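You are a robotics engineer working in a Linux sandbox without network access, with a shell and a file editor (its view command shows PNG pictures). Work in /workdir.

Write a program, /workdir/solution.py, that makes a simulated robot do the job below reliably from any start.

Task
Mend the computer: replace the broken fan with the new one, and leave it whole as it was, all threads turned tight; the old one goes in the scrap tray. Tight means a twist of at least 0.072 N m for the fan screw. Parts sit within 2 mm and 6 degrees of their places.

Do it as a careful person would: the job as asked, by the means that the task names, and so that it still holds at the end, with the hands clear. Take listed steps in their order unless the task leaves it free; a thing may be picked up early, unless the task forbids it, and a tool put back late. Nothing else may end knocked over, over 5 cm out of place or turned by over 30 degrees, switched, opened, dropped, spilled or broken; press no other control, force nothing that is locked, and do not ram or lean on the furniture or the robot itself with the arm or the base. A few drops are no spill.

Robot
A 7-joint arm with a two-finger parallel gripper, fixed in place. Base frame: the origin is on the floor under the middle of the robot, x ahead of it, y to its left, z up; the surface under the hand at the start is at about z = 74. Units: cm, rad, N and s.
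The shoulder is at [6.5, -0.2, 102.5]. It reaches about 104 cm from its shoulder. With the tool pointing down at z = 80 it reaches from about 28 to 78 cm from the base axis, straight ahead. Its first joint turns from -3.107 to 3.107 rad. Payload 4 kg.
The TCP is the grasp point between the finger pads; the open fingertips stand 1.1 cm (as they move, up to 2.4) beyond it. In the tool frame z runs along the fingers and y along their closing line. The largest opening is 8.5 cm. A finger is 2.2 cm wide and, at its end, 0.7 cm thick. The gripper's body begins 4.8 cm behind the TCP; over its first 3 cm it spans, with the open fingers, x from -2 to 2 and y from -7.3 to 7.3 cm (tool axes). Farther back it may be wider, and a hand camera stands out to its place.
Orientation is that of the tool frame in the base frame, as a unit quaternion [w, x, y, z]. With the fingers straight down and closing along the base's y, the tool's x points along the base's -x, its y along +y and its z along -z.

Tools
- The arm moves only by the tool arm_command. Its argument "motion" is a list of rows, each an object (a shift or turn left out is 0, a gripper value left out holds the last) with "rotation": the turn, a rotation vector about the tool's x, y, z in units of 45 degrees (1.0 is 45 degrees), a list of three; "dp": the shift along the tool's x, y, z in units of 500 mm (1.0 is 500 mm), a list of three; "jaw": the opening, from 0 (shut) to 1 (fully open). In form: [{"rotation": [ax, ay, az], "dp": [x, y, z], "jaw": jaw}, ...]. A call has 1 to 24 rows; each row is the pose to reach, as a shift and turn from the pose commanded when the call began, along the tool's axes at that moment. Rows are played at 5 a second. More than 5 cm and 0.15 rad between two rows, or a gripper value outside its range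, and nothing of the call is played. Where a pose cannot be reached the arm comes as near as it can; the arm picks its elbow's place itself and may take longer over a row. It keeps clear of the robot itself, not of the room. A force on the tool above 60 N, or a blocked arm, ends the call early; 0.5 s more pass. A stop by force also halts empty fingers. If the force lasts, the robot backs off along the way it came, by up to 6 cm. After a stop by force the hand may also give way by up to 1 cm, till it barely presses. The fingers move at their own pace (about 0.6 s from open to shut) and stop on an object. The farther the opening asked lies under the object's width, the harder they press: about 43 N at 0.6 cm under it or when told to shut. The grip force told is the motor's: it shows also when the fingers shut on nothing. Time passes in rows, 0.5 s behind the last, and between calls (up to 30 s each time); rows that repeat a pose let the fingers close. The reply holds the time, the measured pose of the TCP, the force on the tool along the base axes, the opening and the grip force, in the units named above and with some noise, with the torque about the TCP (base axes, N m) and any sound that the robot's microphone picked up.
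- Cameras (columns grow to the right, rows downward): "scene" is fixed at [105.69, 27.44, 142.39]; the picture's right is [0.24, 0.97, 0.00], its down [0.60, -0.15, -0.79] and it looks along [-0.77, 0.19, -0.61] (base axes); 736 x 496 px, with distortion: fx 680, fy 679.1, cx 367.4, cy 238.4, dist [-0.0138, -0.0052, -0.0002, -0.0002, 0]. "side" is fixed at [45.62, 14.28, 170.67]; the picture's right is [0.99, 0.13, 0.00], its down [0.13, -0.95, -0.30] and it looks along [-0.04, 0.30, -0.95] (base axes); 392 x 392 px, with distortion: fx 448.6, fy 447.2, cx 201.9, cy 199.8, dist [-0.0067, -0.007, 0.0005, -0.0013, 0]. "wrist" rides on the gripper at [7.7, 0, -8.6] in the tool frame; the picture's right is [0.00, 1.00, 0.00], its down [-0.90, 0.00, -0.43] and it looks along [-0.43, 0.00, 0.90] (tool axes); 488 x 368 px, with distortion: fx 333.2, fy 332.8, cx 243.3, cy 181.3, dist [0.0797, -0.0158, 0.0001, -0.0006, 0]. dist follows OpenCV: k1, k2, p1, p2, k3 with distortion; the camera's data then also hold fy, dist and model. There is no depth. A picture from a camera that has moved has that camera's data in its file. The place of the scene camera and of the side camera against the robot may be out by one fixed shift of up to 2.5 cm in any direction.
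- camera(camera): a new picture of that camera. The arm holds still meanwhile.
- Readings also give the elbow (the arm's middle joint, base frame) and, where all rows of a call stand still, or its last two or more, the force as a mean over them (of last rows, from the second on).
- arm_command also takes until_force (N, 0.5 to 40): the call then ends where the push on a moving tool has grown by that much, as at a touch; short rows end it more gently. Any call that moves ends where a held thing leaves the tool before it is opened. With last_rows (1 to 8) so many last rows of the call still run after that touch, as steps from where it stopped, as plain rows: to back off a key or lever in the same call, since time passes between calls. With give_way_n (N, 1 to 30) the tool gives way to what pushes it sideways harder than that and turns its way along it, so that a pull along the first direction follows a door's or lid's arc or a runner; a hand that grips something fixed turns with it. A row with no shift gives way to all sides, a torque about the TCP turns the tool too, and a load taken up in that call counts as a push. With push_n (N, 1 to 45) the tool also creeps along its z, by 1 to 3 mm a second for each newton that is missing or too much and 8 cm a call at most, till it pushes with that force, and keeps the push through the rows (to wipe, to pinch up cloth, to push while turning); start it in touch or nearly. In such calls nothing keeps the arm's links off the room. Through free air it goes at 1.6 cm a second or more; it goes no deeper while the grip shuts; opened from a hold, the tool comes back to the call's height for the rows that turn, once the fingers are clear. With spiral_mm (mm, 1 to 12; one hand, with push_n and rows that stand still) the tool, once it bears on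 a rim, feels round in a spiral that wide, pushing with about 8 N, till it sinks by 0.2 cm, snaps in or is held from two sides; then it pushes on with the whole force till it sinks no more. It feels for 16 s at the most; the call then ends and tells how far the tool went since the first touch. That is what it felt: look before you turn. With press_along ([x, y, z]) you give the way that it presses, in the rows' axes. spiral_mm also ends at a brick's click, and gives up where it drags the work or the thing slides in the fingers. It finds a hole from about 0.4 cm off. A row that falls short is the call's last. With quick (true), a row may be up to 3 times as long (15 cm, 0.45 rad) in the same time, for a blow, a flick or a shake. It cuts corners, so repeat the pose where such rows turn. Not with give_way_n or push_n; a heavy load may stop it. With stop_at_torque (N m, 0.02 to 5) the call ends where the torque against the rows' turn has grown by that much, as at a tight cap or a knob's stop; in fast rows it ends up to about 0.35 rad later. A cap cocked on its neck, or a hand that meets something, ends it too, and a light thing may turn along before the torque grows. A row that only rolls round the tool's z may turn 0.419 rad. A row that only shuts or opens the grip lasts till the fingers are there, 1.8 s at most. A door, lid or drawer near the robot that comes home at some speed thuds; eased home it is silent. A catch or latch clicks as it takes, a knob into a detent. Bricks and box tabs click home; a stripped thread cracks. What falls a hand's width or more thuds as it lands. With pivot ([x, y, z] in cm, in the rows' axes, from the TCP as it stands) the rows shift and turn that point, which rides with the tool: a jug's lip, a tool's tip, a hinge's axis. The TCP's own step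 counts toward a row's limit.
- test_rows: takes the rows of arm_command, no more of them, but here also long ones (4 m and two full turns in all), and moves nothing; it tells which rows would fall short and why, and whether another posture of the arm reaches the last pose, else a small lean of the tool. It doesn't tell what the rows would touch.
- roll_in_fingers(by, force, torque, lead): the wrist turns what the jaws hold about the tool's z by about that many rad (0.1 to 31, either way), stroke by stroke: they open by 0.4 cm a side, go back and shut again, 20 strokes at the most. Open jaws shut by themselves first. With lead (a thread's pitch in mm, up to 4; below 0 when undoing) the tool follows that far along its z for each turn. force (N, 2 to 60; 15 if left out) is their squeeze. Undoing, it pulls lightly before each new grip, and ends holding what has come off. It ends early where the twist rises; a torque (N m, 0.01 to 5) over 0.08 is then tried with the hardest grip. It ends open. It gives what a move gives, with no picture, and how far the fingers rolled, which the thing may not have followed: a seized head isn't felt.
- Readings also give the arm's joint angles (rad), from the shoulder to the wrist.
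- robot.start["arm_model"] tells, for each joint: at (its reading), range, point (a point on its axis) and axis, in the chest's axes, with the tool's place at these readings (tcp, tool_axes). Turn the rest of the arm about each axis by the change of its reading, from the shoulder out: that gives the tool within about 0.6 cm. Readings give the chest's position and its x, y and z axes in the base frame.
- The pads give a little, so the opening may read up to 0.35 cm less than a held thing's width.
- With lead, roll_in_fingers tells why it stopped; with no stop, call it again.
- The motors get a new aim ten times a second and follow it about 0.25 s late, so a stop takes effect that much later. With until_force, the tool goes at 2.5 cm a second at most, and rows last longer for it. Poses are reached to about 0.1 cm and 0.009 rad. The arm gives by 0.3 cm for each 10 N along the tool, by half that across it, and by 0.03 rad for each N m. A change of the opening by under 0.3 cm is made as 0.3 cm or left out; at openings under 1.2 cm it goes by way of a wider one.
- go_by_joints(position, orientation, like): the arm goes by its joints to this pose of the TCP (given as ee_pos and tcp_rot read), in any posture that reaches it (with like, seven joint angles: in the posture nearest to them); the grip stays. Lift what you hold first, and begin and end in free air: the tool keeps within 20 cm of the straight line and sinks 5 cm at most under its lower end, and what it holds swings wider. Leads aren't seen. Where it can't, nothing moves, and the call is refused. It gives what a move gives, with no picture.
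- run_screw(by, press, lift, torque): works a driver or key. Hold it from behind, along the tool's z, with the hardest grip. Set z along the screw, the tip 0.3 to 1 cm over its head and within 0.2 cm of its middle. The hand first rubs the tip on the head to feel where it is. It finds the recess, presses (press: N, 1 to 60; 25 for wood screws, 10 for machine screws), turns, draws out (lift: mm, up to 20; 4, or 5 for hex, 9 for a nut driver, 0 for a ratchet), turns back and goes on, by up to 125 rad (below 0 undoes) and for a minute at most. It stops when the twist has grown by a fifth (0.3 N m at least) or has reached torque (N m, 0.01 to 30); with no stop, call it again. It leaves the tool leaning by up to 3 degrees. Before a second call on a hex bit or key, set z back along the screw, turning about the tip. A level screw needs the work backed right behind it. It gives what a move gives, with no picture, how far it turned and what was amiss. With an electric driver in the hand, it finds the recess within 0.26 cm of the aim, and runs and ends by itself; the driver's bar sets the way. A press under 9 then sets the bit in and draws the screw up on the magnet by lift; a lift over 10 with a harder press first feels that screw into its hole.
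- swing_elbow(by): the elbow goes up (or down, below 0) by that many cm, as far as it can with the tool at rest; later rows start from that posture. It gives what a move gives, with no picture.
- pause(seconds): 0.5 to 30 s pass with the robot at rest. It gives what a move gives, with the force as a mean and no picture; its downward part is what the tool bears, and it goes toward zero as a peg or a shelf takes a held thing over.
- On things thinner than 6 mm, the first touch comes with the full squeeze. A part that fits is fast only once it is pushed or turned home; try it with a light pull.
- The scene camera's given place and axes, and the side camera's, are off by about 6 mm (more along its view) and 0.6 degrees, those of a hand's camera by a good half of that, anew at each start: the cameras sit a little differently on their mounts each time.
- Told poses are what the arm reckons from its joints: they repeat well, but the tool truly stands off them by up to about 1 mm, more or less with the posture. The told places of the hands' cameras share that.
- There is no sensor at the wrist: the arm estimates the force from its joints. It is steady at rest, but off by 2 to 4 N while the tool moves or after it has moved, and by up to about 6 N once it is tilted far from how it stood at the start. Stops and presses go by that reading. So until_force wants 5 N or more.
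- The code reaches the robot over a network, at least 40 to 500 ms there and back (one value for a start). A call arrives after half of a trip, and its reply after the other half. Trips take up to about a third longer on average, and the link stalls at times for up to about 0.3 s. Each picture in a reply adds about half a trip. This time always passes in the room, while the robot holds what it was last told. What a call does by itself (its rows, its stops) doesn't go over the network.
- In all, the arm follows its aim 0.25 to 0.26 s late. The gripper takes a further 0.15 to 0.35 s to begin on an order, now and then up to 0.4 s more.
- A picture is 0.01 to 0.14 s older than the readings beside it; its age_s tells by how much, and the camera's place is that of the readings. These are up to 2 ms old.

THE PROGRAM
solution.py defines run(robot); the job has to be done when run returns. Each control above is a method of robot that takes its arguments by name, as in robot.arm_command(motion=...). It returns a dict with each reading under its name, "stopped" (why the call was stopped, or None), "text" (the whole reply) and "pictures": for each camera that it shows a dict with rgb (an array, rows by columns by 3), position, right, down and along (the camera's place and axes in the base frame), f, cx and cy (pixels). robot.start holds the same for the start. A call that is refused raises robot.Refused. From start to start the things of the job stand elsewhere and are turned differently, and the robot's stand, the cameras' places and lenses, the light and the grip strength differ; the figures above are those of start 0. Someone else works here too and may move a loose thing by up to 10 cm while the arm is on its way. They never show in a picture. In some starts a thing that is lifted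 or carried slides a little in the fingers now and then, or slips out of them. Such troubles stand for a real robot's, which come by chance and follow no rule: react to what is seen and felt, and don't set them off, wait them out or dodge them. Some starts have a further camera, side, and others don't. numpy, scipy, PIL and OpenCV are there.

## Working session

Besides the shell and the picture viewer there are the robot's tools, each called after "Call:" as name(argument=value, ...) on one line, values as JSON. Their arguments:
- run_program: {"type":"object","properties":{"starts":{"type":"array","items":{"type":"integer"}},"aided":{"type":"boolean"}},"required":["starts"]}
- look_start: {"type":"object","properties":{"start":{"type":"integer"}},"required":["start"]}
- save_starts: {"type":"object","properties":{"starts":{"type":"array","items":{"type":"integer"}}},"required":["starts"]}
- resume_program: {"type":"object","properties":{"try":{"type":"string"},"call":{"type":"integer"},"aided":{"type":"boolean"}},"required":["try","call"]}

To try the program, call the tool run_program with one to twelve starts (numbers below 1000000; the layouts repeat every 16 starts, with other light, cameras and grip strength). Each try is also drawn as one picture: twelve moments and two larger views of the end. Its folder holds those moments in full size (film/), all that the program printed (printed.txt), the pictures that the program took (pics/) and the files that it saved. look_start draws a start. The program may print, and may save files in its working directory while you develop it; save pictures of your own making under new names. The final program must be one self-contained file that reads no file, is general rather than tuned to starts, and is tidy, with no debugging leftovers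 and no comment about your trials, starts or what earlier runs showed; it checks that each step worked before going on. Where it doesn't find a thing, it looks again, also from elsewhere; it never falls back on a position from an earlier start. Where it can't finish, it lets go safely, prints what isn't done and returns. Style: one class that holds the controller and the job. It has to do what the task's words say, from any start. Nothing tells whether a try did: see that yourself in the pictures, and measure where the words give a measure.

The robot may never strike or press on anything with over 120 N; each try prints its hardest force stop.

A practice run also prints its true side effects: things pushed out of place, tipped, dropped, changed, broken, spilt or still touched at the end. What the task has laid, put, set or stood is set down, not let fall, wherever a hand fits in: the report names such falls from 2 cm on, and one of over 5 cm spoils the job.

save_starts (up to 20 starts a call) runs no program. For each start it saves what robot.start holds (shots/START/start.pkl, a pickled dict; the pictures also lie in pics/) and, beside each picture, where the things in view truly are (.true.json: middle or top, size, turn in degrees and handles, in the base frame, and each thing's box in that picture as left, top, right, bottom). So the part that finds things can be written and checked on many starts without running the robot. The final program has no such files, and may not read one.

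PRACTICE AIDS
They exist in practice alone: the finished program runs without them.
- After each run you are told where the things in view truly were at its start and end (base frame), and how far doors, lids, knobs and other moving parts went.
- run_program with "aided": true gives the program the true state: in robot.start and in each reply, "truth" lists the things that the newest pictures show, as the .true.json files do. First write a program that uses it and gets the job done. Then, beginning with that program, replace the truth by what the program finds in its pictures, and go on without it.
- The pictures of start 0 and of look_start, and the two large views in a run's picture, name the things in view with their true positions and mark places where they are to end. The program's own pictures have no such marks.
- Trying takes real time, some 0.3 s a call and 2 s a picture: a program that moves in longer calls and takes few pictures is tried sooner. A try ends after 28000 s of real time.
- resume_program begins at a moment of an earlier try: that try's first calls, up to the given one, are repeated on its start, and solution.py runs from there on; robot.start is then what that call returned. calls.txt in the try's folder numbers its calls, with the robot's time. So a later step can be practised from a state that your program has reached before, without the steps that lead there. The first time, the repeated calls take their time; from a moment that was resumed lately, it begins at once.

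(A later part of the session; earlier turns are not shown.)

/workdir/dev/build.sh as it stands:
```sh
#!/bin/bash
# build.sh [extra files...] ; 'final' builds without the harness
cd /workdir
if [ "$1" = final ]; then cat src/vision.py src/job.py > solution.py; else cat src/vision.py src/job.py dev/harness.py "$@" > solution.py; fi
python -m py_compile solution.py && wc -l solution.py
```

```bash
cd /workdir && sed -n 420,950p solution.py
```

```text
            step = inverse(self.aim) @ pose
            rows.append({'dp': (step[:3, 3] / 50).tolist(), 'rotation': (turn_of(step) / (np.pi / 4)).tolist()})
        if gap is not None:
            rows[0]['jaw'] = gap / FULL_GAP
        return self.note(self.robot.arm_command(motion=rows, **options), poses[-1])

    def move(self, *goals, step=2.0, gap=None, **options):
        """Straight lines through the goals. True if the last one was reached."""
        poses = [pose for start, goal in zip((self.aim,) + goals, goals) for pose in path(start, goal, step)]
        return all(self.play(poses[first:first + 24], gap, **options) for first in range(0, len(poses), 24))

    def grip(self, gap):
        self.play([self.aim] * 2, gap)

    def release(self):
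        self.places[self.held] = self.tool() @ self.in_hand
        self.held = None
        self.grip(PART_GAP)

    def roll(self, angle, gap):
        """Sets the opening, then turns the tool about its own axis."""
        rows = [{'rotation': [0, 0, angle * share / (np.pi / 4)], 'jaw': gap / FULL_GAP}
                for share in np.r_[0, np.linspace(0, 1, 9)]]
        return self.note(self.robot.arm_command(motion=rows), self.aim @ level(yaw=angle))

    def touch(self, depth):
        """Goes down slowly by that much at most. True if it met something."""
        goal = raised(self.aim, -depth)
        ran_out = self.move(goal, step=max(0.12, depth / 23.5), until_force=6)
        reached = at_height(goal, self.tool()[2, 3])
        if ran_out:
            self.move(reached)
        self.aim = reached
        return reached[2, 3] > goal[2, 3] + 0.2

    def rise(self):
        """Backs the hand off along its axis and up into free air."""
        if self.aim[2, 3] < self.table + HOVER - 0.5:
            back = self.aim @ level(z=-2.5)
            self.move(back, at_height(back, self.table + HOVER), step=1.2)

    def unfold_wrist(self):
        """Brings back a wrist that has folded over: high up, with the hand nearly in line with the forearm."""
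        high = within(upright(self.aim, self.table + OVERLOOK + 6, twist_of(self.aim)), 58, 58)
        goal = nudged(high, (3, 4), 0.85 * np.array([np.sin(bearing(high)), -np.cos(bearing(high))]))
        self.move(high, goal)
        x, y, z, w = Rotation.from_matrix(goal[:3, :3]).as_quat().tolist()
        posture = [bearing(goal), 0.2, 0.0, 1.8, 0.0, 0.3, twist_of(high)]
        self.note(self.robot.go_by_joints(position=goal[:3, 3].tolist(), orientation=[w, x, y, z], like=posture), goal)
        self.move(high)

    def travel(self, goal):
        """Goes to a pose through free air, with wrist and elbow put right first. True if it got there."""
        self.rise()
        if self.reading['joint angles'][5] < 0 and not self.held:
            self.unfold_wrist()
        self.reading = self.robot.swing_elbow(by=20)
        return self.move(goal, step=2.5)

    def hover(self, pose, twist):
        """Takes the hand over a thing, square to it, with its last joint near this angle."""
        flat = level(*pose[:2, 3], self.table + HOVER, yaw_of(pose))
        wanted = upright(pose, 0, np.clip(twist, USUAL_TWIST, -USUAL_TWIST)) @ DOWN
        goal = within(facing_like(flat, wanted) @ DOWN, 0, UPRIGHT_REACH)
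        if np.abs(goal - self.aim).max() > 0.05:
            self.travel(goal)
        if not self.held and self.gap() < PART_GAP - 0.4:
            self.grip(PART_GAP)

    def overlook(self, pose, twist):
        """Takes the hand high up, to where its camera looks down at a place."""
        goal = upright(pose, self.table + OVERLOOK, twist)
        goal = within(goal @ level(x=8), 30, 58)
        self.travel(upright(goal, goal[2, 3], twist))

    # ------------------------------------------------------------ seeing

    def picture(self, camera='wrist'):
        return self.robot.camera(camera=camera)['pictures'][camera]

    def look(self):
        self.view = make_view(self.picture(), self.mount)

    def past_hand(self):
        """The last view, less what the fingers and the thing in them hide."""
        bodies = hand_bodies(self.gap())
        if self.held:
            bodies.append(apply(self.in_hand, corners_of(self.held)))
        return without(self.view, [apply(self.tool(), body) for body in bodies])

    def spot(self, name, view, planes, reach, free=FLAT, least=0.5):
        """The pose of a thing whose top lies about in one of the planes, near its origin, or None."""
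        shape, found = self.shapes[name], []
        for plane in planes:
            grain = length(plane[:3, 3] - view['pose'][:3, 3]) / view['f'] * (1.8 if len(planes) < 20 else 3.2)
            found += sweep(view, shape, plane, reach, grain)
        best, most = None, 0
        for _, pose in sorted(found, key=lambda item: -item[0])[:3 + int(np.sqrt(len(planes)))]:
            pose = fit(view, shape, pose, free)
            count, share = support(view, shape, pose)
            if share > least and count > most and looks_like(name, view, pose):
                best, most = facing_like(pose, planes[0]), count
        return best

    def spot_base(self, base, near):
        """The pose of the computer or the tray in the last view, or None. Their outlines may be faint."""
        return self.spot(base, self.past_hand(), [at_height(near, self.rests_of(base)[0])], 12, least=0.35)

    def rests_of(self, name):
        """The heights at which the top of a thing lies when it stands level."""
        grounds = [0.0] if name in BASES else [0.0, TRAY_FLOOR, CASE_HEIGHT]
        if name == 'guard':
            grounds += [ground + FAN_HEIGHT for ground in grounds]
        return self.table + HEIGHTS[name] + np.array(grounds)

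    def leaning_planes(self, near):
        """The planes facing the camera in which the top of a part may lie that fell near a place."""
        middle = np.r_[near[:2, 3], self.table + CASE_HEIGHT]
        sight = self.view['pose'][:3, 3] - middle
        planes = []
        for tilt in np.arange(0.25, 1.6, 0.25):
            for heading in np.linspace(0, 2 * np.pi, int(24 * np.sin(tilt)) + 1, endpoint=False):
                plane = frame(middle, (tilt * np.cos(heading), tilt * np.sin(heading), 0))
                if plane[:3, 2] @ sight > 0.45 * length(sight):
                    planes += [plane @ level(z=offset) for offset in np.arange(-4.5, 6.1, 1.5)]
        return planes

    def recognise(self, name, near):
        """Takes a picture and seeks a thing in it: as it was, then level elsewhere, then leaning."""
        self.look()
        view, rests = self.past_hand(), self.rests_of(name)
        if name == 'old fan':
            view = without(view, [apply(self.places['guard'], corners_of('guard'))])
        free = FLAT if name in BASES and self.home is not None else FREE
        pose = self.spot_base(name, near) if free == FLAT else self.spot(name, view, [near], 4, FREE)
        if pose is None:
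            levels = [level(*near[:2, 3], z) for z in np.arange(rests.min(), rests.max() + 1)]
            pose = self.spot(name, view, levels, 0.7 * (view['pose'][2, 3] - self.table), free)
        if pose is None and name not in BASES:
            pose = self.spot(name, view, self.leaning_planes(near), 10, free)
        if pose is None or not self.table < pose[2, 3] < self.table + HOVER - 2:
            return None
        rest = rests[np.argmin(np.abs(rests - pose[2, 3]))]
        if self.home is not None and tilt_of(pose) < 0.05 and abs(pose[2, 3] - rest) < 0.2:
            pose = fit(view, self.shapes[name], level(*pose[:2, 3], rest, yaw_of(pose)), FLAT, (2, 1.5))
        pose = facing_like(pose, near)
        if name in ('stack', 'guard') and shine(view, pose @ level(yaw=QUARTER)) > 1.1 * shine(view, pose):
            pose = pose @ level(yaw=QUARTER)
        return pose

    def guesses(self, name, camera, picture):
        """Where a fixed camera's picture suggests that a thing is, the likeliest place first."""
        view = make_view(picture)
        view['pose'][:2, 3] += self.camera_shifts[camera]
        eye, along = view['pose'][:3, 3], view['pose'][:3, 2]
        middle = eye + along * (self.table - eye[2]) / along[2]
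        found = sweep(view, self.shapes[name], level(*middle[:2], self.rests_of(name)[0]), 50, 0.2, count=6)
        return [pose for _, pose in found if looks_like(name, view, pose) and 20 < stretch(pose) < 85]

    def search(self, name):
        """Finds a thing that is not where it was thought to be, looking from elsewhere."""
        last = self.places.get(name, self.places.get('computer', self.aim))
        if name in self.places and not self.held:
            for twist in (-USUAL_TWIST, 0.0):
                self.hover(last, twist)
                pose = self.recognise(name, last)
                if pose is not None:
                    return pose
        for twist in (-2.2, 2.2, 0.0):
            for camera in [None, *self.camera_shifts]:
                for place in self.guesses(name, camera, self.picture(camera))[:2] if camera else [last]:
                    self.overlook(place, twist)
                    pose = self.recognise(name, at_height(place, self.rests_of(name)[0]))
                    if pose is not None:
                        return pose
        raise RuntimeError(f'the {name} was not found')

    def find(self, name):
        """Hovers over a thing and measures its pose."""
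        for _ in range(6):
            guess, pose = self.places.get(name), None
            if guess is not None:
                faced = wrapped(np.arctan2(guess[1, 2], guess[0, 2]) - bearing(guess))
                self.hover(guess, faced if tilt_of(guess) > 0.4 else USUAL_TWIST)
                pose = self.recognise(name, guess)
            self.places[name] = self.search(name) if pose is None else pose
            if pose is not None and apart(pose, guess) < 2.0:
                return pose
        raise RuntimeError(f'the {name} was not seen clearly')

    def find_computer(self):
        """Measures the computer's pose. If someone else has moved it, it belongs where it now stands."""
        computer = self.find('computer')
        if apart(computer, self.left_at) > 3:
            self.home = computer
        self.left_at = computer
        return computer

    def survey(self):
        """Finds the computer and its screws, trues the cameras on it and takes in the other things."""
        scene = self.robot.start['pictures']['scene']
        first = self.guesses('computer', 'scene', scene)[:1]
        for guess in first:
            self.overlook(guess, -2.2)
            seen = self.recognise('computer', guess)
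            if seen is not None:
                self.places['computer'] = seen
        computer = self.find('computer')
        shots, poses = [], []
        for twist in (-2.3, -0.8, 0.8, 2.3):
            self.travel(upright(self.aim, self.aim[2, 3], twist))
            shot = self.picture()
            pose = self.spot('computer', make_view(shot), [computer], 3, FREE)
            if pose is not None:
                shots.append(shot)
                poses.append(pose)
        if len(shots) < 3:
            raise RuntimeError('the computer was not seen clearly')
        _, computer = calibrate(shots, COMPUTER, poses, np.mean([pose[2, 3] for pose in poses]))
        above = upright(computer, computer[2, 3] + STACK_HEIGHT + tips(SCREW_GAP) + 1.2, twist_of(self.aim))
        self.move(within(above, 0, UPRIGHT_REACH), gap=SCREW_GAP)
        if not self.touch(2.8):
            raise RuntimeError('the guard was not felt')
        self.table = self.tool()[2, 3] - tips(SCREW_GAP) - STACK_HEIGHT - CASE_HEIGHT
        self.mount, computer = calibrate(shots, COMPUTER, poses, self.table + CASE_HEIGHT)
        self.home = self.left_at = self.places['computer'] = max(
            computer, computer @ level(yaw=QUARTER),
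            key=lambda pose: sum(shine(make_view(shot, self.mount), raised(pose, STACK_HEIGHT)) for shot in shots))
        self.shapes['computer'] = LID
        if first and apart(first[0], self.home) < 6:
            self.camera_shifts['scene'] = self.home[:2, 3] - first[0][:2, 3]
        for name in ('tray', 'new fan'):
            for guess in self.guesses(name, 'scene', scene)[:1]:
                self.places[name] = guess

    # ------------------------------------------------------------ screws

    def screw_place(self, side):
        return self.places['computer'] @ level(side * HOLE, side * HOLE, STACK_HEIGHT)

    def feel_head(self, side, way):
        """Feels how high a screw's head stands over the guard and leaves the open fingers round it, or gives None."""
        computer = self.find_computer()
        far = stretch(self.screw_place(side)) - UPRIGHT_REACH
        if far > 0:
            self.slide_computer(within(computer, 0, stretch(computer) - far - 0.8))
        screw = self.screw_place(side)
        top, twist = screw[2, 3] + tips(0), way * QUARTER
        if not self.travel(upright(screw, top + 2.9, twist)):
            return None
        self.grip(0)
        if not self.touch(3.8):
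            return None
        head = self.tool()[2, 3] - tips(0)
        self.move(upright(screw, self.tool()[2, 3] + 0.4, twist), step=0.3)
        self.grip(SCREW_GAP)
        if not self.touch(self.aim[2, 3] - top + 0.9):
            return None
        height = head - (self.tool()[2, 3] - tips(SCREW_GAP))
        self.move(upright(screw, self.tool()[2, 3] - 0.02, twist))
        return height if height > 0.2 else None

    def strokes(self, count, way):
        """Gives a screw half turns, clockwise for way 1. True if the head stayed in the grip."""
        for _ in range(count):
            if not self.roll(way * np.pi, 0) or abs(self.gap() - HEAD_WIDTH) > 0.15:
                self.grip(SCREW_GAP)
                return False
            if not self.roll(-way * np.pi, SCREW_GAP):
                return False
        return True

    def turn_screws(self, way):
        """Turns both screws until their heads stand free (way -1) or are down (way 1), then some more.

        The last strokes on a head that is down draw it up till the hardest grip slips, like a torque clutch."""
        for side in (-1, 1):
            for _ in range(8):
                height = self.feel_head(side, way)
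                if height is None:
                    continue
                risen = height - self.seated_heads.setdefault(side, height)
                left = risen if way > 0 else THREAD_DEPTH - risen
                there = left < 0.08
                count = (8 if way > 0 else 4) if there else int(min(left, THREAD_DEPTH) / (PITCH / 2)) + 1
                if self.strokes(count, way) and there:
                    break
            else:
                raise RuntimeError('a screw does not ' + ('go home' if way > 0 else 'come free'))

    # ------------------------------------------------------------ carrying

    def clearance(self, points, name):
        """How far these points stay from the table and from what stands on it, but for the named part."""
        computer = self.places['computer']
        boxes = [(computer, 6.5, 6.5)]
        boxes += [(computer @ level(side * HOLE, -side * HOLE, PIN_HEIGHT), 0.4, 0.4) for side in (-1, 1)]
        if 'tray' in self.places:
            boxes += [(self.places['tray'] @ level(yaw=k * QUARTER) @ level(x=5.5), 0.3, 5.8) for k in range(4)]
        if 'new fan' in self.places and name != 'new fan':
            boxes.append((self.places['new fan'], WIDTH / 2, WIDTH / 2))
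        gaps = [points[:, 2].min() - self.table]
        for pose, *half in boxes:
            local = apply(inverse(pose), points)
            gaps.append(np.c_[np.abs(local[:, :2]) - half, local[:, 2]].max(1).min())
        return min(gaps)

    def fitness(self, tool, name):
        """How well a pose suits the hand: clear, nearly upright, not leaning outward, not tried in vain."""
        twist = twist_of(tool)
        outward = stretch(tool @ level(z=-1)) - stretch(tool)
        failures = sum(np.abs(tool - failed).max() < 0.25 for failed in self.failed_poses)
        room = self.clearance(apply(tool, np.vstack(hand_bodies(PART_GAP) + [CAMERA_BODY])), name)
        return (12 * min(room, 0.5) - 0.5 * abs(twist - USUAL_TWIST) - 30 * (abs(twist) > 2.8)
                - 6 * max(0.0, tilt_of(tool) - 0.45) - 2 * outward - 2 * failures)

    def grasp_of(self, name, pose):
        """The best pose of the hand for gripping a part by two opposite sides."""
        deepest = HEIGHTS[name] - (0.05 if name == 'guard' else 0.2)
        options = []
        for k, lean, aside, less in product(range(4), (0, 0.35, 0.7, 1.05), (0, -1.4, 1.4), (0, 0.35)):
            tip = pose @ level(yaw=k * QUARTER) @ level(aside, 0, 1.1 * np.sin(lean) + less - deepest) @ DOWN
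            tool = tip @ frame(turn=(0, lean, 0)) @ level(z=-tips(WIDTH))
            options.append((self.fitness(tool, name) - 3 * lean - abs(aside) - 5 * less, tool))
        return max(options, key=lambda option: option[0])[1]

    def take(self, name):
        """Grips a part where it was last seen. True if it is in the fingers."""
        pose = self.places[name]
        grasp = self.grasp_of(name, pose)
        ready = grasp @ level(z=-3.5)
        over = within(at_height(ready, self.table + HOVER), 0, UPRIGHT_REACH)
        if (np.abs(over - self.aim).max() < 0.3 or self.travel(over)) and self.move(ready, gap=PART_GAP):
            self.look()
            if self.spot(name, self.past_hand(), [pose], 0.3, FREE) is None:
                return False
            if self.move(grasp, step=0.4, until_force=8):
                self.grip(0)
                if abs(self.gap() - WIDTH) < 0.4:
                    self.held, self.in_hand = name, inverse(self.aim) @ pose
                    return True
                self.grip(PART_GAP)
        self.failed_poses.append(grasp)
        return False

    def see_held(self):
        """Takes a picture and measures the pose of the part in the hand, which may have slid."""
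        self.look()
        expected = self.tool() @ self.in_hand
        planes = [raised(expected, -slid) for slid in (0, 0.5, 1, 1.5)]
        pose = self.spot(self.held, self.view, planes, 1.5, FREE)
        if pose is None:
            pose = self.spot(self.held, self.view, planes + self.leaning_planes(expected), 2, FREE, least=0.38)
        if pose is None:
            raise RuntimeError(f'the {self.held} is not seen in the hand')
        self.in_hand = inverse(self.tool()) @ facing_like(pose, expected)
        return self.tool() @ self.in_hand

    def carry(self, *poses, step=2.0):
        """Takes the part in the hand through these poses. True if it got there."""
        return self.move(*[pose @ inverse(self.in_hand) for pose in poses], step=step)

    def reach_down(self):
        """How far the part in the hand reaches below its own top, screws included."""
        return SHANK if self.held in ('stack', 'guard') else FAN_HEIGHT

    def lift(self, top):
        """Draws the part in the hand off its seat and levels it at this height. True if it came free."""
        part = self.aim @ self.in_hand
        if self.held == 'stack' and apart(part, self.places['computer']) < 0.3:
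            if not self.carry(raised(part, 1.2), step=0.3):
                return False
            self.look()
            lid = self.places['computer']
            seen = self.spot('computer', self.past_hand(), [lid, raised(lid, 0.8)], 1, FREE, least=0.75)
            if seen is not None and seen[2, 3] > lid[2, 3] + 0.3:
                if self.carry(part, step=0.2):
                    self.release()
                self.turn_screws(-1)
                return False
        off = part @ level(z=2.4)
        high = at_height(off, max(top + 4 * np.sin(tilt_of(part)), off[2, 3]))
        return self.carry(off, high, level(*off[:2, 3], top, yaw_of(off)), step=0.8)

    def seat(self, name, base):
        """The pose of a part's top when it sits on a base."""
        floor = TRAY_FLOOR - TRAY_HEIGHT if base == 'tray' else 0.0
        stacked = STACK_HEIGHT if (name, base) == ('guard', 'computer') else HEIGHTS[name]
        return self.places[base] @ level(z=floor + stacked)

    def put(self, base):
        """Sets the part in the hand down on a base. True if it came to rest in its place."""
        name, unhand = self.held, inverse(self.in_hand)
        top = self.table + CASE_HEIGHT + PIN_HEIGHT + 0.9 + self.reach_down()
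        quarters = (0, 2) if base == 'computer' and not name.endswith('fan') else range(4)
        turn = max((level(yaw=k * QUARTER) for k in quarters),
                   key=lambda turn: self.fitness(self.seat(name, base) @ turn @ unhand, name) + 2 * (turn[0, 0] == 1))
        if not self.lift(top) or not self.carry(at_height(self.seat(name, base) @ turn, top)):
            return False
        for _ in range(10):
            part = self.see_held()
            seen = self.spot_base(base, self.places[base])
            self.places[base] = facing_like(self.search(base), self.places[base]) if seen is None else seen
            goal = self.seat(name, base) @ turn
            entry = raised(goal, PIN_HEIGHT + 0.3)
            error = length(apply(at_height(goal, part[2, 3]) - part, corners_of(name)), axis=1).max()
            if seen is None or error > 1.0:
                going = self.carry(at_height(self.aim @ self.in_hand, top), at_height(goal, top))
            else:
                going = self.move(entry @ inverse(part) @ self.aim, step=0.8)
                lined_up = error < 0.12 and part[2, 3] < entry[2, 3] + 0.4
                if going and (lined_up or base == 'tray'):
                    self.touch(PIN_HEIGHT + 1.2)
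                    if self.held and self.see_held()[2, 3] < goal[2, 3] + 0.15:
                        self.release()
                        return True
                    going = self.held and self.carry(at_height(self.aim @ self.in_hand, entry[2, 3] + 0.2), step=0.5)
            if not going:
                return False
        raise RuntimeError(f'the {name} does not go into place')

    def rests_on(self, name, base):
        """Looks whether a part sits where it should on a base."""
        part = self.find(name)
        seen = self.spot_base(base, self.places[base])
        if seen is None:
            return False
        self.places[base] = seen
        off = inverse(self.seat(name, base)) @ part
        centred = length(off[:2, 3]) < 0.15 and abs(wrapped(yaw_of(off), QUARTER)) < 0.05
        return abs(off[2, 3]) < 0.15 and tilt_of(off) < 0.04 and (centred or base == 'tray')

    def parted(self):
        """True if the guard lies too low for the old fan to be under it."""
        return self.clearance(apply(self.places['stack'], corners_of('stack')), 'stack') < -0.6

    def bring(self, name, base):
        """Takes a part to a base, anew if it slips or does not sit right. A stack that has parted is left."""
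        for _ in range(8):
            if not self.held:
                self.find(name)
                if name == 'stack' and self.parted():
                    return
                self.take(name)
            if self.held and self.put(base) and self.rests_on(name, base):
                return
        raise RuntimeError(f'the {name} is not on the {base}')

    def slide_computer(self, goal):
        """Slides the computer over the table by its fan, allowing for the give of the arm."""
        for _ in range(3):
            computer = self.find('computer')
            if apart(computer, goal) < 0.12 and abs(wrapped(yaw_of(computer) - yaw_of(goal))) < 0.02:
                return
            self.places['stack'] = raised(computer, STACK_HEIGHT)
            if not self.take('stack'):
                continue
            end = goal @ inverse(computer) @ self.tool()
            for _ in range(6):
                miss, askew = end[:3, 3] - self.tool()[:3, 3], wrapped(yaw_of(end) - yaw_of(self.tool()))
                if self.held and (length(miss[:2]) > 0.06 or abs(askew) > 0.01):
                    self.move(nudged(self.aim, FLAT, [*miss[:2], askew]), step=0.15)
            self.move(self.tool())
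            if self.held:
                self.left_at = self.places['computer'] = self.tool() @ self.in_hand @ level(z=-STACK_HEIGHT)
                self.release()

    # ------------------------------------------------------------ the job

    def scrap_old_fan(self):
        """Takes old fan and guard to the tray as one stack, which is built up again if it parts on the way."""
        for _ in range(3):
            tray = self.find('tray')
            self.places['stack'] = self.seat('stack', 'computer')
            self.bring('stack', 'tray')
            self.places['guard'] = self.places['stack']
            if not self.parted():
                self.places['old fan'] = raised(self.places['guard'], -GUARD_HEIGHT)
                return
            halfway = (tray[:2, 3] + self.places['computer'][:2, 3]) / 2
            self.places['old fan'] = level(*halfway, self.table + FAN_HEIGHT)
            self.bring('old fan', 'computer')
            self.bring('guard', 'computer')
        raise RuntimeError('the old fan keeps falling out')

    def fit_new_fan(self):
        self.bring('new fan', 'computer')
        del self.places['new fan']

    def tidy_up(self):
        """Puts the computer back where it stood, as turning the screws shifts it, and looks the work over."""
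        self.find_computer()
        self.slide_computer(self.home)
        self.places['guard'] = self.seat('guard', 'computer')
        if not self.rests_on('guard', 'computer'):
            raise RuntimeError('the guard does not sit right')
        if not self.rests_on('old fan', 'tray'):
            self.bring('old fan', 'tray')

    def stand_clear(self):
        """Sets down whatever the hand holds and backs off."""
        if self.held:
            self.touch(self.aim[2, 3] - self.table)
        if self.held:
            self.release()
        self.rise()
        self.move(within(raised(self.aim, 8), 0, UPRIGHT_REACH - 6))

    def mend(self):
        steps = [('find the computer', self.survey),
                 ('undo the screws', lambda: self.turn_screws(-1)),
                 ('put the old fan in the tray', self.scrap_old_fan),
                 ('fit the new fan', self.fit_new_fan),
                 ('fit the guard', lambda: self.bring('guard', 'computer')),
                 ('tighten the screws', lambda: self.turn_screws(1)),
                 ('look the work over', self.tidy_up)]
        try:
            while steps:
                steps[0][1]()
                steps.pop(0)
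            print('The new fan is fitted, its screws are tight and the old one lies in the tray.')
        except Exception as trouble:
            print(f'Stopped: {trouble}. Not done: {", ".join(task for task, _ in steps)}.')
        self.stand_clear()


def run(robot):
    FanSwap(robot).mend()
```

```bash
cd /workdir && diff dev/final_050.py solution.py; cat dev/brief.sh; cat dev/harness.py
```

```text
118a119
> BASES = ('computer', 'tray')
223,225c224
<     """The share of the shape's samples in sight that lie on a clear edge."""
<     if not len(facing(view, shape, pose)):
<         return 0.0
---
>     """How many of the shape's samples lie on a clear edge, and their share of those in sight."""
229c228,229
<     return float(np.sum(near & (weight > 0.3)) / max(len(points), 0.4 * len(facing(view, shape, pose))))
---
>     count = int(np.sum(near & (weight > 0.3)))
>     return count, count / max(len(points), 0.4 * len(facing(view, shape, pose)))
390c390
<         self.home = None
---
>         self.home = self.left_at = None
516c516
<         best = None
---
>         best, most = None, 0
519,521c519,521
<             share = support(view, shape, pose)
<             if share > least and looks_like(name, view, pose):
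<                 best, least = facing_like(pose, planes[0]), share
---
>             count, share = support(view, shape, pose)
>             if share > least and count > most and looks_like(name, view, pose):
>                 best, most = facing_like(pose, planes[0]), count
523a524,527
>     def spot_base(self, base, near):
>         """The pose of the computer or the tray in the last view, or None. Their outlines may be faint."""
>         return self.spot(base, self.past_hand(), [at_height(near, self.rests_of(base)[0])], 12, least=0.35)
> 
526c530
<         grounds = [0.0] if name in ('computer', 'tray') else [0.0, TRAY_FLOOR, CASE_HEIGHT]
---
>         grounds = [0.0] if name in BASES else [0.0, TRAY_FLOOR, CASE_HEIGHT]
549,550c553,554
<         free = FLAT if len(rests) == 1 and self.home is not None else FREE
<         pose = self.spot(name, view, [near], 4, free)
---
>         free = FLAT if name in BASES and self.home is not None else FREE
>         pose = self.spot_base(name, near) if free == FLAT else self.spot(name, view, [near], 4, FREE)
554c558
<         if pose is None and len(rests) > 1:
---
>         if pose is None and name not in BASES:
593,598d596
<     def remember(self, name, pose):
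<         """Keeps a thing's place. A computer that someone has moved belongs where it now stands."""
<         if name == 'computer' and self.home is not None and apart(pose, self.places[name]) > 3:
<             self.home = pose
<         self.places[name] = pose
< 
607c605
<             self.remember(name, self.search(name) if pose is None else pose)
---
>             self.places[name] = self.search(name) if pose is None else pose
611a610,617
>     def find_computer(self):
>         """Measures the computer's pose. If someone else has moved it, it belongs where it now stands."""
>         computer = self.find('computer')
>         if apart(computer, self.left_at) > 3:
>             self.home = computer
>         self.left_at = computer
>         return computer
> 
639c645
<         self.home = self.places['computer'] = max(
---
>         self.home = self.left_at = self.places['computer'] = max(
656c662
<         computer = self.find('computer')
---
>         computer = self.find_computer()
788c794
<             seen = self.spot('computer', self.past_hand(), [lid, raised(lid, 0.8)], 1, FREE)
---
>             seen = self.spot('computer', self.past_hand(), [lid, raised(lid, 0.8)], 1, FREE, least=0.75)
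813c819
<         for attempt in range(10):
---
>         for _ in range(10):
815,816c821,822
<             seen = self.spot(base, self.past_hand(), [self.places[base]], 3 if attempt else 12)
<             self.remember(base, facing_like(self.search(base), self.places[base]) if seen is None else seen)
---
>             seen = self.spot_base(base, self.places[base])
>             self.places[base] = facing_like(self.search(base), self.places[base]) if seen is None else seen
838c844
<         seen = self.spot(base, self.past_hand(), [self.places[base]], 2)
---
>         seen = self.spot_base(base, self.places[base])
878c884
<                 self.places['computer'] = self.tool() @ self.in_hand @ level(z=-STACK_HEIGHT)
---
>                 self.left_at = self.places['computer'] = self.tool() @ self.in_hand @ level(z=-STACK_HEIGHT)
904a911
>         self.find_computer()
#!/bin/bash
for d in "$@"; do echo "== $d"; grep -E 'strokes\(|\} feel_head|recognise\(computer|\} (take|put|rests_on|lift|search)' $d/log.txt | sed -E 's/.*recognise\(computer.*-> / /; s/^ *[0-9.]+ +//; s/\} //; s/ +/ /g; s/feel_head -> /h/; s/strokes\(([0-9]+), (-?1)\) \{/s\1/; s/ -> True//; s/ -> /:/' | tr '\n' ' ' | sed -E 's/ 78\.[0-9]+//g; s/ t0\.[0-9]//g; s/ +/ /g'; echo; done


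# ======== development harness ========
import time as _time, traceback as _tb
def _ps(p): return None if p is None else '(%.2f %.2f %.2f y%.1f t%.1f)' % (*p[:3, 3], np.degrees(yaw_of(p)), np.degrees(tilt_of(p)))
def _fmt(v):
    if isinstance(v, np.ndarray) and v.shape == (4, 4): return _ps(v)
    if isinstance(v, dict): return 'view'
    if isinstance(v, list): return '[%d:%s]' % (len(v), _fmt(v[0]) if v else '')
    if isinstance(v, tuple): return 'n%d' % len(v)
    if isinstance(v, (float, np.floating)): return '%.3f' % v
    return str(v)
_log = open('log.txt', 'w')
def _say(*a): print(*a, file=_log, flush=True)
_depth = [0]
def _wrap(name):
    f = getattr(FanSwap, name, None)
    if f is None: return
    def g(self, *a, **k):
        head = '%s(%s)' % (name, ', '.join([_fmt(x) for x in a] + ['%s=%s' % (n, _fmt(x)) for n, x in k.items()]))
        if name in _OPEN: _say('%6.1f ' % self.reading['time'] + '  ' * _depth[0] + head + ' {')
        _depth[0] += 1
        try: r = f(self, *a, **k)
        finally: _depth[0] -= 1
        rd = self.reading
        extra = ''
        if name in ('move', 'touch', 'travel', 'roll', 'grip'):
            e = self.tool()[:3, 3] - self.aim[:3, 3]
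            extra = ' p%s e%s F%s gap%.2f/%.0f %s %s' % (rd['ee_pos'], np.round(e, 2), rd['contact_force'], rd['finger_gap'], rd['finger_force'], (rd['stopped'] or '')[:50], [l for l in rd['text'].split('\n') if 'heard' in l or 'out of reach' in l] or '')
        if name == 'travel': extra += ' J%s' % rd['joint angles']
        if name == 'spot' and r is not None: extra = ' sup %.2f' % support(a[1], self.shapes[a[0]], r)[1]
        _say('%6.1f ' % rd['time'] + '  ' * _depth[0] + ('} ' + name if name in _OPEN else head) + ' -> ' + _fmt(r) + extra)
        return r
    setattr(FanSwap, name, g)
_OPEN = 'survey find search turn_screws feel_head strokes take put bring lift rests_on slide_computer tidy_up stand_clear'.split()
for _n in _OPEN + 'move travel roll grip spot grasp_of recognise'.split(): _wrap(_n)
_pic = FanSwap.picture
def _picture(self, camera='wrist'):
    rep = self.robot.camera(camera=camera)
    _say('       ' + '  ' * _depth[0] + 'PIC', camera, ' '.join('%s%s y%s t%s;' % (t['name'].split()[-1][:5] if 'fan' != t['name'].split()[-1] else t['name'][:3], t['centre'], t['yaw'], t['tilt']) for t in rep.get('truth', []) if 'centre' in t and t['name'] in ('fan screw', 'finger guard', 'new fan', 'broken fan', 'mini computer')))
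    return rep['pictures'][camera]
FanSwap.picture = _picture
_run = run
def run(robot):
    try: _run(robot)
    except Exception as e:
        _say(_tb.format_exc()); print('FAILED', repr(e))
```

Call:
run_program(starts=[1013])

```text
start 1013: the program ran to its end; ended at 1044 s after 346 calls; force stops 0; side effects: none; picture: runs/055_start1013/film.png
truly, at the start (base frame, cm): new fan middle [19.1, 50.9, 74.7], turned -85.0 degrees; finger guard middle [45.0, 42.9, 80.3], turned 0.0 degrees; fan screw middle [42.6, 40.4, 79.5], turned 0.0 degrees; fan screw middle [47.5, 45.3, 79.5], turned 0.0 degrees; broken fan middle [45.0, 42.9, 79.1], turned 0.0 degrees; scrap tray top [30.3, 54.6, 74.4], turned -7.0 degrees; mini computer middle [45.0, 42.9, 77.2], turned 0.0 degrees; yellow cross screwdriver middle [61.3, 38.2, 75.5], turned 31.0 degrees
truly, at the end (base frame, cm): new fan middle [45.1, 43.0, 79.1], turned -90.0 degrees; finger guard middle [45.1, 43.0, 80.3], turned 0.0 degrees; fan screw middle [42.7, 40.5, 79.5], turned 130.0 degrees; fan screw middle [47.6, 45.4, 79.5], turned 161.0 degrees; broken fan middle [30.5, 54.7, 75.1], turned 83.0 degrees; scrap tray top [30.3, 54.6, 74.4], turned -7.0 degrees; scrap tray middle [30.3, 54.6, 75.1], turned -7.0 degrees; leaflet middle [41.9, 72.6, 87.3], turned -1.0 degrees; mini computer middle [45.1, 43.0, 77.2], turned 0.0 degrees; yellow cross screwdriver middle [61.3, 38.2, 75.5], turned 31.0 degrees
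The new fan is fitted, its screws are tight and the old one lies in the tray.
```

View /workdir/runs/055_start1013/film.png

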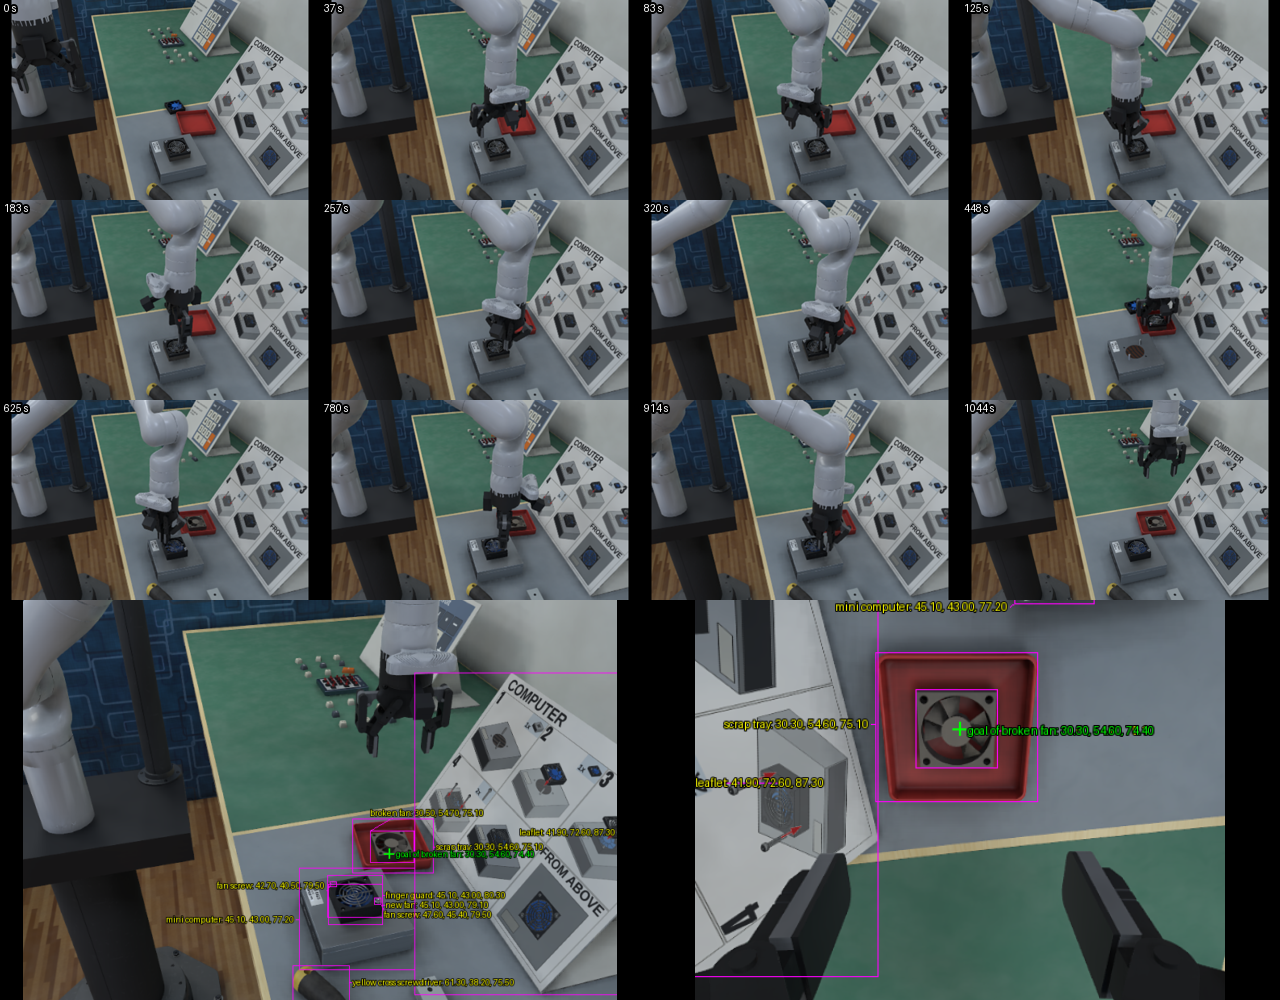

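```bash
cd /workdir && for f in dev/tortA.py dev/tortB.py dev/tortC.py dev/tortD.py; do echo "#### $f"; cat $f; done; ls runs | tail -40
```

```text
#### dev/tortA.py


# ---- injected slips: each part once, at a height over its seat (A) or along the way (B)
MODE = 'A'
_init = FanSwap.__init__
def _init2(self, robot):
    _init(self, robot)
    self.rng = np.random.default_rng(int(robot.start['pictures']['scene']['rgb'].sum()))
    self.todo = {'stack', 'new fan', 'guard'}
    if MODE != 'A': self.todo = {str(self.rng.choice(sorted(self.todo)))}
FanSwap.__init__ = _init2
def _drop(self, why):
    print('INJECT', self.held, why); _say('INJECT', self.held, why)
    self.todo.discard(self.held)
    self.robot.arm_command(motion=[{'jaw': 6.5 / 8.5}] * 3)
    self.note(self.robot.arm_command(motion=[{'jaw': 0}] * 2), self.aim)
    return False
_lift = FanSwap.lift
def _lift2(self, top):
    if self.held in self.todo and MODE == 'A':
        h = self.rng.uniform(0.8, 4.0)
        self.carry(raised(self.aim @ self.in_hand, h), step=0.8)
        return _drop(self, 'h %.1f' % h)
    return _lift(self, top)
FanSwap.lift = _lift2
_carry = FanSwap.carry
def _carry2(self, *poses, step=2.0):
    if self.held in self.todo and MODE == 'B' and len(poses) == 1 and step == 2.0:
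        way = path(self.aim, poses[0] @ inverse(self.in_hand), 0.5)
        f = self.rng.uniform(0.05, 0.999)
        self.move(way[int(f * len(way))])
        return _drop(self, 'f %.2f' % f)
    return _carry(self, *poses, step=step)
FanSwap.carry = _carry2
#### dev/tortB.py


# ---- injected slips: each part once, at a height over its seat (A) or along the way (B)
MODE = "B"
_init = FanSwap.__init__
def _init2(self, robot):
    _init(self, robot)
    self.rng = np.random.default_rng(int(robot.start['pictures']['scene']['rgb'].sum()))
    self.todo = {'stack', 'new fan', 'guard'}
    if MODE != 'A': self.todo = {str(self.rng.choice(sorted(self.todo)))}
FanSwap.__init__ = _init2
def _drop(self, why):
    print('INJECT', self.held, why); _say('INJECT', self.held, why)
    self.todo.discard(self.held)
    self.robot.arm_command(motion=[{'jaw': 6.5 / 8.5}] * 3)
    self.note(self.robot.arm_command(motion=[{'jaw': 0}] * 2), self.aim)
    return False
_lift = FanSwap.lift
def _lift2(self, top):
    if self.held in self.todo and MODE == 'A':
        h = self.rng.uniform(0.8, 4.0)
        self.carry(raised(self.aim @ self.in_hand, h), step=0.8)
        return _drop(self, 'h %.1f' % h)
    return _lift(self, top)
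FanSwap.lift = _lift2
_carry = FanSwap.carry
def _carry2(self, *poses, step=2.0):
    if self.held in self.todo and MODE == 'B' and len(poses) == 1 and step == 2.0:
        way = path(self.aim, poses[0] @ inverse(self.in_hand), 0.5)
        f = self.rng.uniform(0.05, 0.999)
        self.move(way[int(f * len(way))])
        return _drop(self, 'f %.2f' % f)
    return _carry(self, *poses, step=step)
FanSwap.carry = _carry2
#### dev/tortC.py


# ---- injected separation: the guard alone goes to the tray, the old fan is dropped on the way
_bring = FanSwap.bring
def _bring2(self, name, base):
    if name == 'stack' and not getattr(self, 'done_c', False):
        self.done_c = True
        rng = np.random.default_rng(int(self.robot.start['pictures']['scene']['rgb'].sum()))
        _say('INJECT begin')
        self.places['guard'] = self.places['stack']
        self.find('guard'); self.take('guard'); self.put('tray')
        self.places['old fan'] = self.seat('old fan', 'computer')
        self.find('old fan'); self.take('old fan')
        top = self.table + CASE_HEIGHT + PIN_HEIGHT + 0.9 + SHANK - GUARD_HEIGHT - 1.2
        self.lift(top)
        goal = at_height(facing_like(self.places['tray'], self.aim @ self.in_hand), top)
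        way = path(self.aim, goal @ inverse(self.in_hand), 0.5)
        f = rng.uniform(0.0, 0.6)
        self.move(way[int(f * len(way))])
        self.held = None
        self.grip(PART_GAP)
        print('INJECT old fan f %.2f' % f); _say('INJECT end f %.2f' % f)
        self.places['stack'] = self.places.pop('guard')
        del self.places['old fan']
    return _bring(self, name, base)
FanSwap.bring = _bring2
#### dev/tortD.py


# ---- injected wrong beliefs, as if the thing had been moved by up to 10 cm
_init = FanSwap.__init__
def _init2(self, robot):
    _init(self, robot)
    self.rng = np.random.default_rng(int(robot.start['pictures']['scene']['rgb'].sum()))
    self.todo = {'new fan': 0, 'tray': 0, 'computer': int(self.rng.integers(1, 12))}
    self.when = {n: self.rng.choice(['before', 'after']) for n in self.todo}
FanSwap.__init__ = _init2
def _shift(self, name):
    a, r = self.rng.uniform(0, 2 * np.pi), self.rng.uniform(3, 10)
    self.places[name] = nudged(self.places[name], FLAT, [r * np.cos(a), r * np.sin(a), self.rng.uniform(-.4, .4)])
    print('INJECT', name, self.when[name], '%.1f' % r); _say('INJECT', name, self.when[name], r)
_find = FanSwap.find
def _find2(self, name):
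    go = self.todo.get(name) == 0 and name in self.places
    if name in self.todo: self.todo[name] -= 1
    if go and self.when[name] == 'before': _shift(self, name)
    r = _find(self, name)
    if go and self.when[name] == 'after': _shift(self, name); r = self.places[name]
    return r
FanSwap.find = _find2
047_start68
048_start68
049_start70
049_start71
049_start72
049_start73
049_start74
049_start75
049_start76
049_start77
050_start1000
050_start1001
050_start1002
050_start1003
050_start1004
050_start1005
050_start1006
050_start1007
050_start1008
050_start1009
050_start1010
050_start1011
051_start68
052_start3
052_start68
052_start9
053_start1012
053_start1013
053_start1014
053_start1015
053_start20480
053_start31337
053_start44442
053_start57003
053_start68108
053_start79005
053_start812350
053_start923455
054_start1013
055_start1013
```

```bash
cd /workdir && cp solution.py dev/final_055.py && dev/build.sh dev/tortD.py
```

```text
1017 solution.py
```

Call:
run_program(starts=[1013,81,82,84,87,90], aided=true)

```text
start 1013: the program ran to its end; ended at 1083 s after 363 calls; force stops 0; side effects: none; picture: runs/056_start1013/film.png
truly, at the start (base frame, cm): new fan middle [19.1, 50.9, 74.7], turned -85.0 degrees; finger guard middle [45.0, 42.9, 80.3], turned 0.0 degrees; fan screw middle [42.6, 40.4, 79.5], turned 0.0 degrees; fan screw middle [47.5, 45.3, 79.5], turned 0.0 degrees; broken fan middle [45.0, 42.9, 79.1], turned 0.0 degrees; scrap tray top [30.3, 54.6, 74.4], turned -7.0 degrees; mini computer middle [45.0, 42.9, 77.2], turned 0.0 degrees; yellow cross screwdriver middle [61.3, 38.2, 75.5], turned 31.0 degrees
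truly, at the end (base frame, cm): new fan middle [45.1, 43.0, 79.1], turned -90.0 degrees; finger guard middle [45.1, 42.9, 80.3], turned 0.0 degrees; fan screw middle [42.6, 40.5, 79.5], turned 148.0 degrees; fan screw middle [47.5, 45.4, 79.5], turned -168.0 degrees; broken fan middle [30.5, 54.7, 75.1], turned 83.0 degrees; scrap tray top [30.3, 54.6, 74.4], turned -7.0 degrees; scrap tray middle [30.3, 54.6, 75.1], turned -7.0 degrees; leaflet middle [41.9, 72.6, 87.3], turned -1.0 degrees; mini computer middle [45.1, 43.0, 77.2], turned 0.0 degrees; yellow cross screwdriver middle [61.3, 38.2, 75.5], turned 31.0 degrees
INJECT computer before 6.6
INJECT tray before 6.5
INJECT new fan after 9.4
The new fan is fitted, its screws are tight and the old one lies in the tray.

start 81: the program ran to its end; ended at 1001 s after 382 calls; force stops 0; side effects: none; picture: runs/056_start81/film.png
truly, at the start (base frame, cm): new fan middle [23.9, 44.5, 74.7], turned -155.0 degrees; finger guard middle [45.0, 47.9, 80.3], turned 0.0 degrees; fan screw middle [42.6, 45.4, 79.5], turned 0.0 degrees; fan screw middle [47.5, 50.3, 79.5], turned 0.0 degrees; broken fan middle [45.0, 47.9, 79.1], turned 0.0 degrees; scrap tray top [39.0, 62.6, 74.4], turned 0.0 degrees; mini computer middle [45.0, 47.9, 77.2], turned 0.0 degrees; yellow cross screwdriver middle [61.8, 43.1, 75.5], turned 25.0 degrees
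truly, at the end (base frame, cm): new fan middle [44.9, 47.9, 79.1], turned 180.0 degrees; finger guard middle [44.9, 47.8, 80.3], turned 0.0 degrees; fan screw middle [42.5, 45.4, 79.5], turned 127.0 degrees; fan screw middle [47.4, 50.3, 79.5], turned 137.0 degrees; broken fan middle [39.2, 62.4, 75.1], turned 0.0 degrees; scrap tray top [39.0, 62.6, 74.4], turned 0.0 degrees; scrap tray middle [39.0, 62.6, 75.1], turned 0.0 degrees; mini computer middle [44.9, 47.9, 77.2], turned 0.0 degrees; leaflet middle [39.5, 81.4, 87.3], turned 3.0 degrees; yellow cross screwdriver middle [61.8, 43.1, 75.5], turned 25.0 degrees
INJECT tray before 6.0
INJECT new fan after 8.2
INJECT computer after 8.1
The new fan is fitted, its screws are tight and the old one lies in the tray.

start 82: the program ran to its end; ended at 1027 s after 366 calls; force stops 0; side effects: none; picture: runs/056_start82/film.png
truly, at the start (base frame, cm): new fan middle [27.7, 36.4, 74.7], turned -85.0 degrees; finger guard middle [40.0, 37.9, 80.3], turned 0.0 degrees; fan screw middle [37.6, 35.4, 79.5], turned 0.0 degrees; fan screw middle [42.5, 40.3, 79.5], turned 0.0 degrees; broken fan middle [40.0, 37.9, 79.1], turned 0.0 degrees; scrap tray top [14.2, 39.8, 74.4], turned 175.0 degrees; yellow cross screwdriver middle [56.5, 32.5, 75.5], turned 31.0 degrees; mini computer middle [40.0, 37.9, 77.2], turned 0.0 degrees
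truly, at the end (base frame, cm): new fan middle [40.0, 38.1, 79.1], turned -90.0 degrees; finger guard middle [40.0, 38.0, 80.3], turned 0.0 degrees; fan screw middle [37.5, 35.6, 79.5], turned 133.0 degrees; fan screw middle [42.4, 40.5, 79.5], turned 145.0 degrees; broken fan middle [14.3, 39.9, 75.1], turned 85.0 degrees; scrap tray top [14.2, 39.8, 74.4], turned 175.0 degrees; scrap tray middle [14.2, 39.8, 75.1], turned 175.0 degrees; leaflet middle [32.0, 60.9, 87.3], turned -5.0 degrees; mini computer middle [39.9, 38.0, 77.2], turned 0.0 degrees
INJECT tray after 3.5
INJECT new fan after 8.2
INJECT computer before 3.7
The new fan is fitted, its screws are tight and the old one lies in the tray.

start 84: the program ran to its end; ended at 905 s after 339 calls; force stops 0; side effects: none; picture: runs/056_start84/film.png
truly, at the start (base frame, cm): new fan middle [25.6, 40.8, 74.7], turned -90.0 degrees; finger guard middle [50.0, 42.9, 80.3], turned 0.0 degrees; fan screw middle [47.6, 40.4, 79.5], turned 0.0 degrees; fan screw middle [52.5, 45.3, 79.5], turned 0.0 degrees; broken fan middle [50.0, 42.9, 79.1], turned 0.0 degrees; scrap tray top [33.2, 52.7, 74.4], turned 19.0 degrees
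truly, at the end (base frame, cm): new fan middle [50.0, 43.0, 79.1], turned -90.0 degrees; finger guard middle [49.9, 42.9, 80.3], turned 0.0 degrees; fan screw middle [47.5, 40.5, 79.5], turned 137.0 degrees; fan screw middle [52.4, 45.4, 79.5], turned 163.0 degrees; broken fan middle [33.4, 52.5, 75.1], turned 18.0 degrees; scrap tray top [33.2, 52.7, 74.4], turned 19.0 degrees; scrap tray middle [33.2, 52.7, 75.1], turned 19.0 degrees; leaflet middle [36.7, 74.8, 87.3], turned 5.0 degrees; mini computer middle [50.0, 43.0, 77.2], turned 0.0 degrees; yellow cross screwdriver middle [66.9, 36.4, 75.5], turned 31.0 degrees
INJECT tray before 9.5
INJECT new fan after 8.5
INJECT computer before 8.1
The new fan is fitted, its screws are tight and the old one lies in the tray.

start 87: the program ran to its end; ended at 1096 s after 420 calls; force stops 0; side effects: mc case was pushed out of place; picture: runs/056_start87/film.png
truly, at the start (base frame, cm): new fan middle [33.1, 38.4, 74.7], turned -80.0 degrees; finger guard middle [55.0, 42.9, 80.3], turned 0.0 degrees; fan screw middle [52.6, 40.4, 79.5], turned 0.0 degrees; fan screw middle [57.5, 45.3, 79.5], turned 0.0 degrees; broken fan middle [55.0, 42.9, 79.1], turned 0.0 degrees; scrap tray top [37.3, 50.6, 74.4], turned -18.0 degrees
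truly, at the end (base frame, cm): new fan middle [60.7, 48.7, 79.1], turned -104.0 degrees; finger guard middle [60.7, 48.6, 80.3], turned -14.0 degrees; fan screw middle [57.6, 46.9, 79.5], turned 150.0 degrees; fan screw middle [63.6, 50.5, 79.5], turned 115.0 degrees; broken fan middle [37.6, 50.6, 75.1], turned 71.0 degrees; scrap tray top [37.3, 50.6, 74.4], turned -18.0 degrees; mini computer middle [60.6, 48.7, 77.2], turned -14.0 degrees; yellow cross screwdriver middle [72.0, 37.6, 75.5], turned 25.0 degrees; scrap tray middle [37.3, 50.6, 75.1], turned -18.0 degrees; leaflet middle [51.9, 78.5, 87.3], turned 3.0 degrees
INJECT computer after 9.6
INJECT tray after 4.0
INJECT new fan after 6.2
Stopped: the guard does not sit right. Not done: look the work over.

start 90: the program ran to its end; ended at 977 s after 370 calls; force stops 0; side effects: none; picture: runs/056_start90/film.png
truly, at the start (base frame, cm): new fan middle [30.4, 29.8, 74.7], turned 25.0 degrees; finger guard middle [45.0, 37.9, 80.3], turned 0.0 degrees; fan screw middle [42.6, 35.4, 79.5], turned 0.0 degrees; fan screw middle [47.5, 40.3, 79.5], turned 0.0 degrees; broken fan middle [45.0, 37.9, 79.1], turned 0.0 degrees; scrap tray top [25.4, 47.5, 74.4], turned -82.0 degrees; mini computer middle [45.0, 37.9, 77.2], turned 0.0 degrees; yellow cross screwdriver middle [61.4, 32.8, 75.5], turned 28.0 degrees
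truly, at the end (base frame, cm): new fan middle [45.1, 38.0, 79.1], turned -1.0 degrees; finger guard middle [45.0, 37.9, 80.3], turned -1.0 degrees; fan screw middle [42.6, 35.6, 79.5], turned 89.0 degrees; fan screw middle [47.5, 40.4, 79.5], turned 131.0 degrees; broken fan middle [25.3, 47.8, 75.1], turned 8.0 degrees; scrap tray top [25.4, 47.5, 74.4], turned -82.0 degrees; scrap tray middle [25.4, 47.5, 75.1], turned -82.0 degrees; mini computer middle [45.0, 38.0, 77.2], turned -1.0 degrees; leaflet middle [48.9, 71.3, 87.3], turned 18.0 degrees; yellow cross screwdriver middle [61.4, 32.8, 75.5], turned 28.0 degrees
INJECT computer before 9.0
INJECT tray before 6.8
INJECT new fan after 8.3
The new fan slipped out of the fingers.
The new fan is fitted, its screws are tight and the old one lies in the tray.
```

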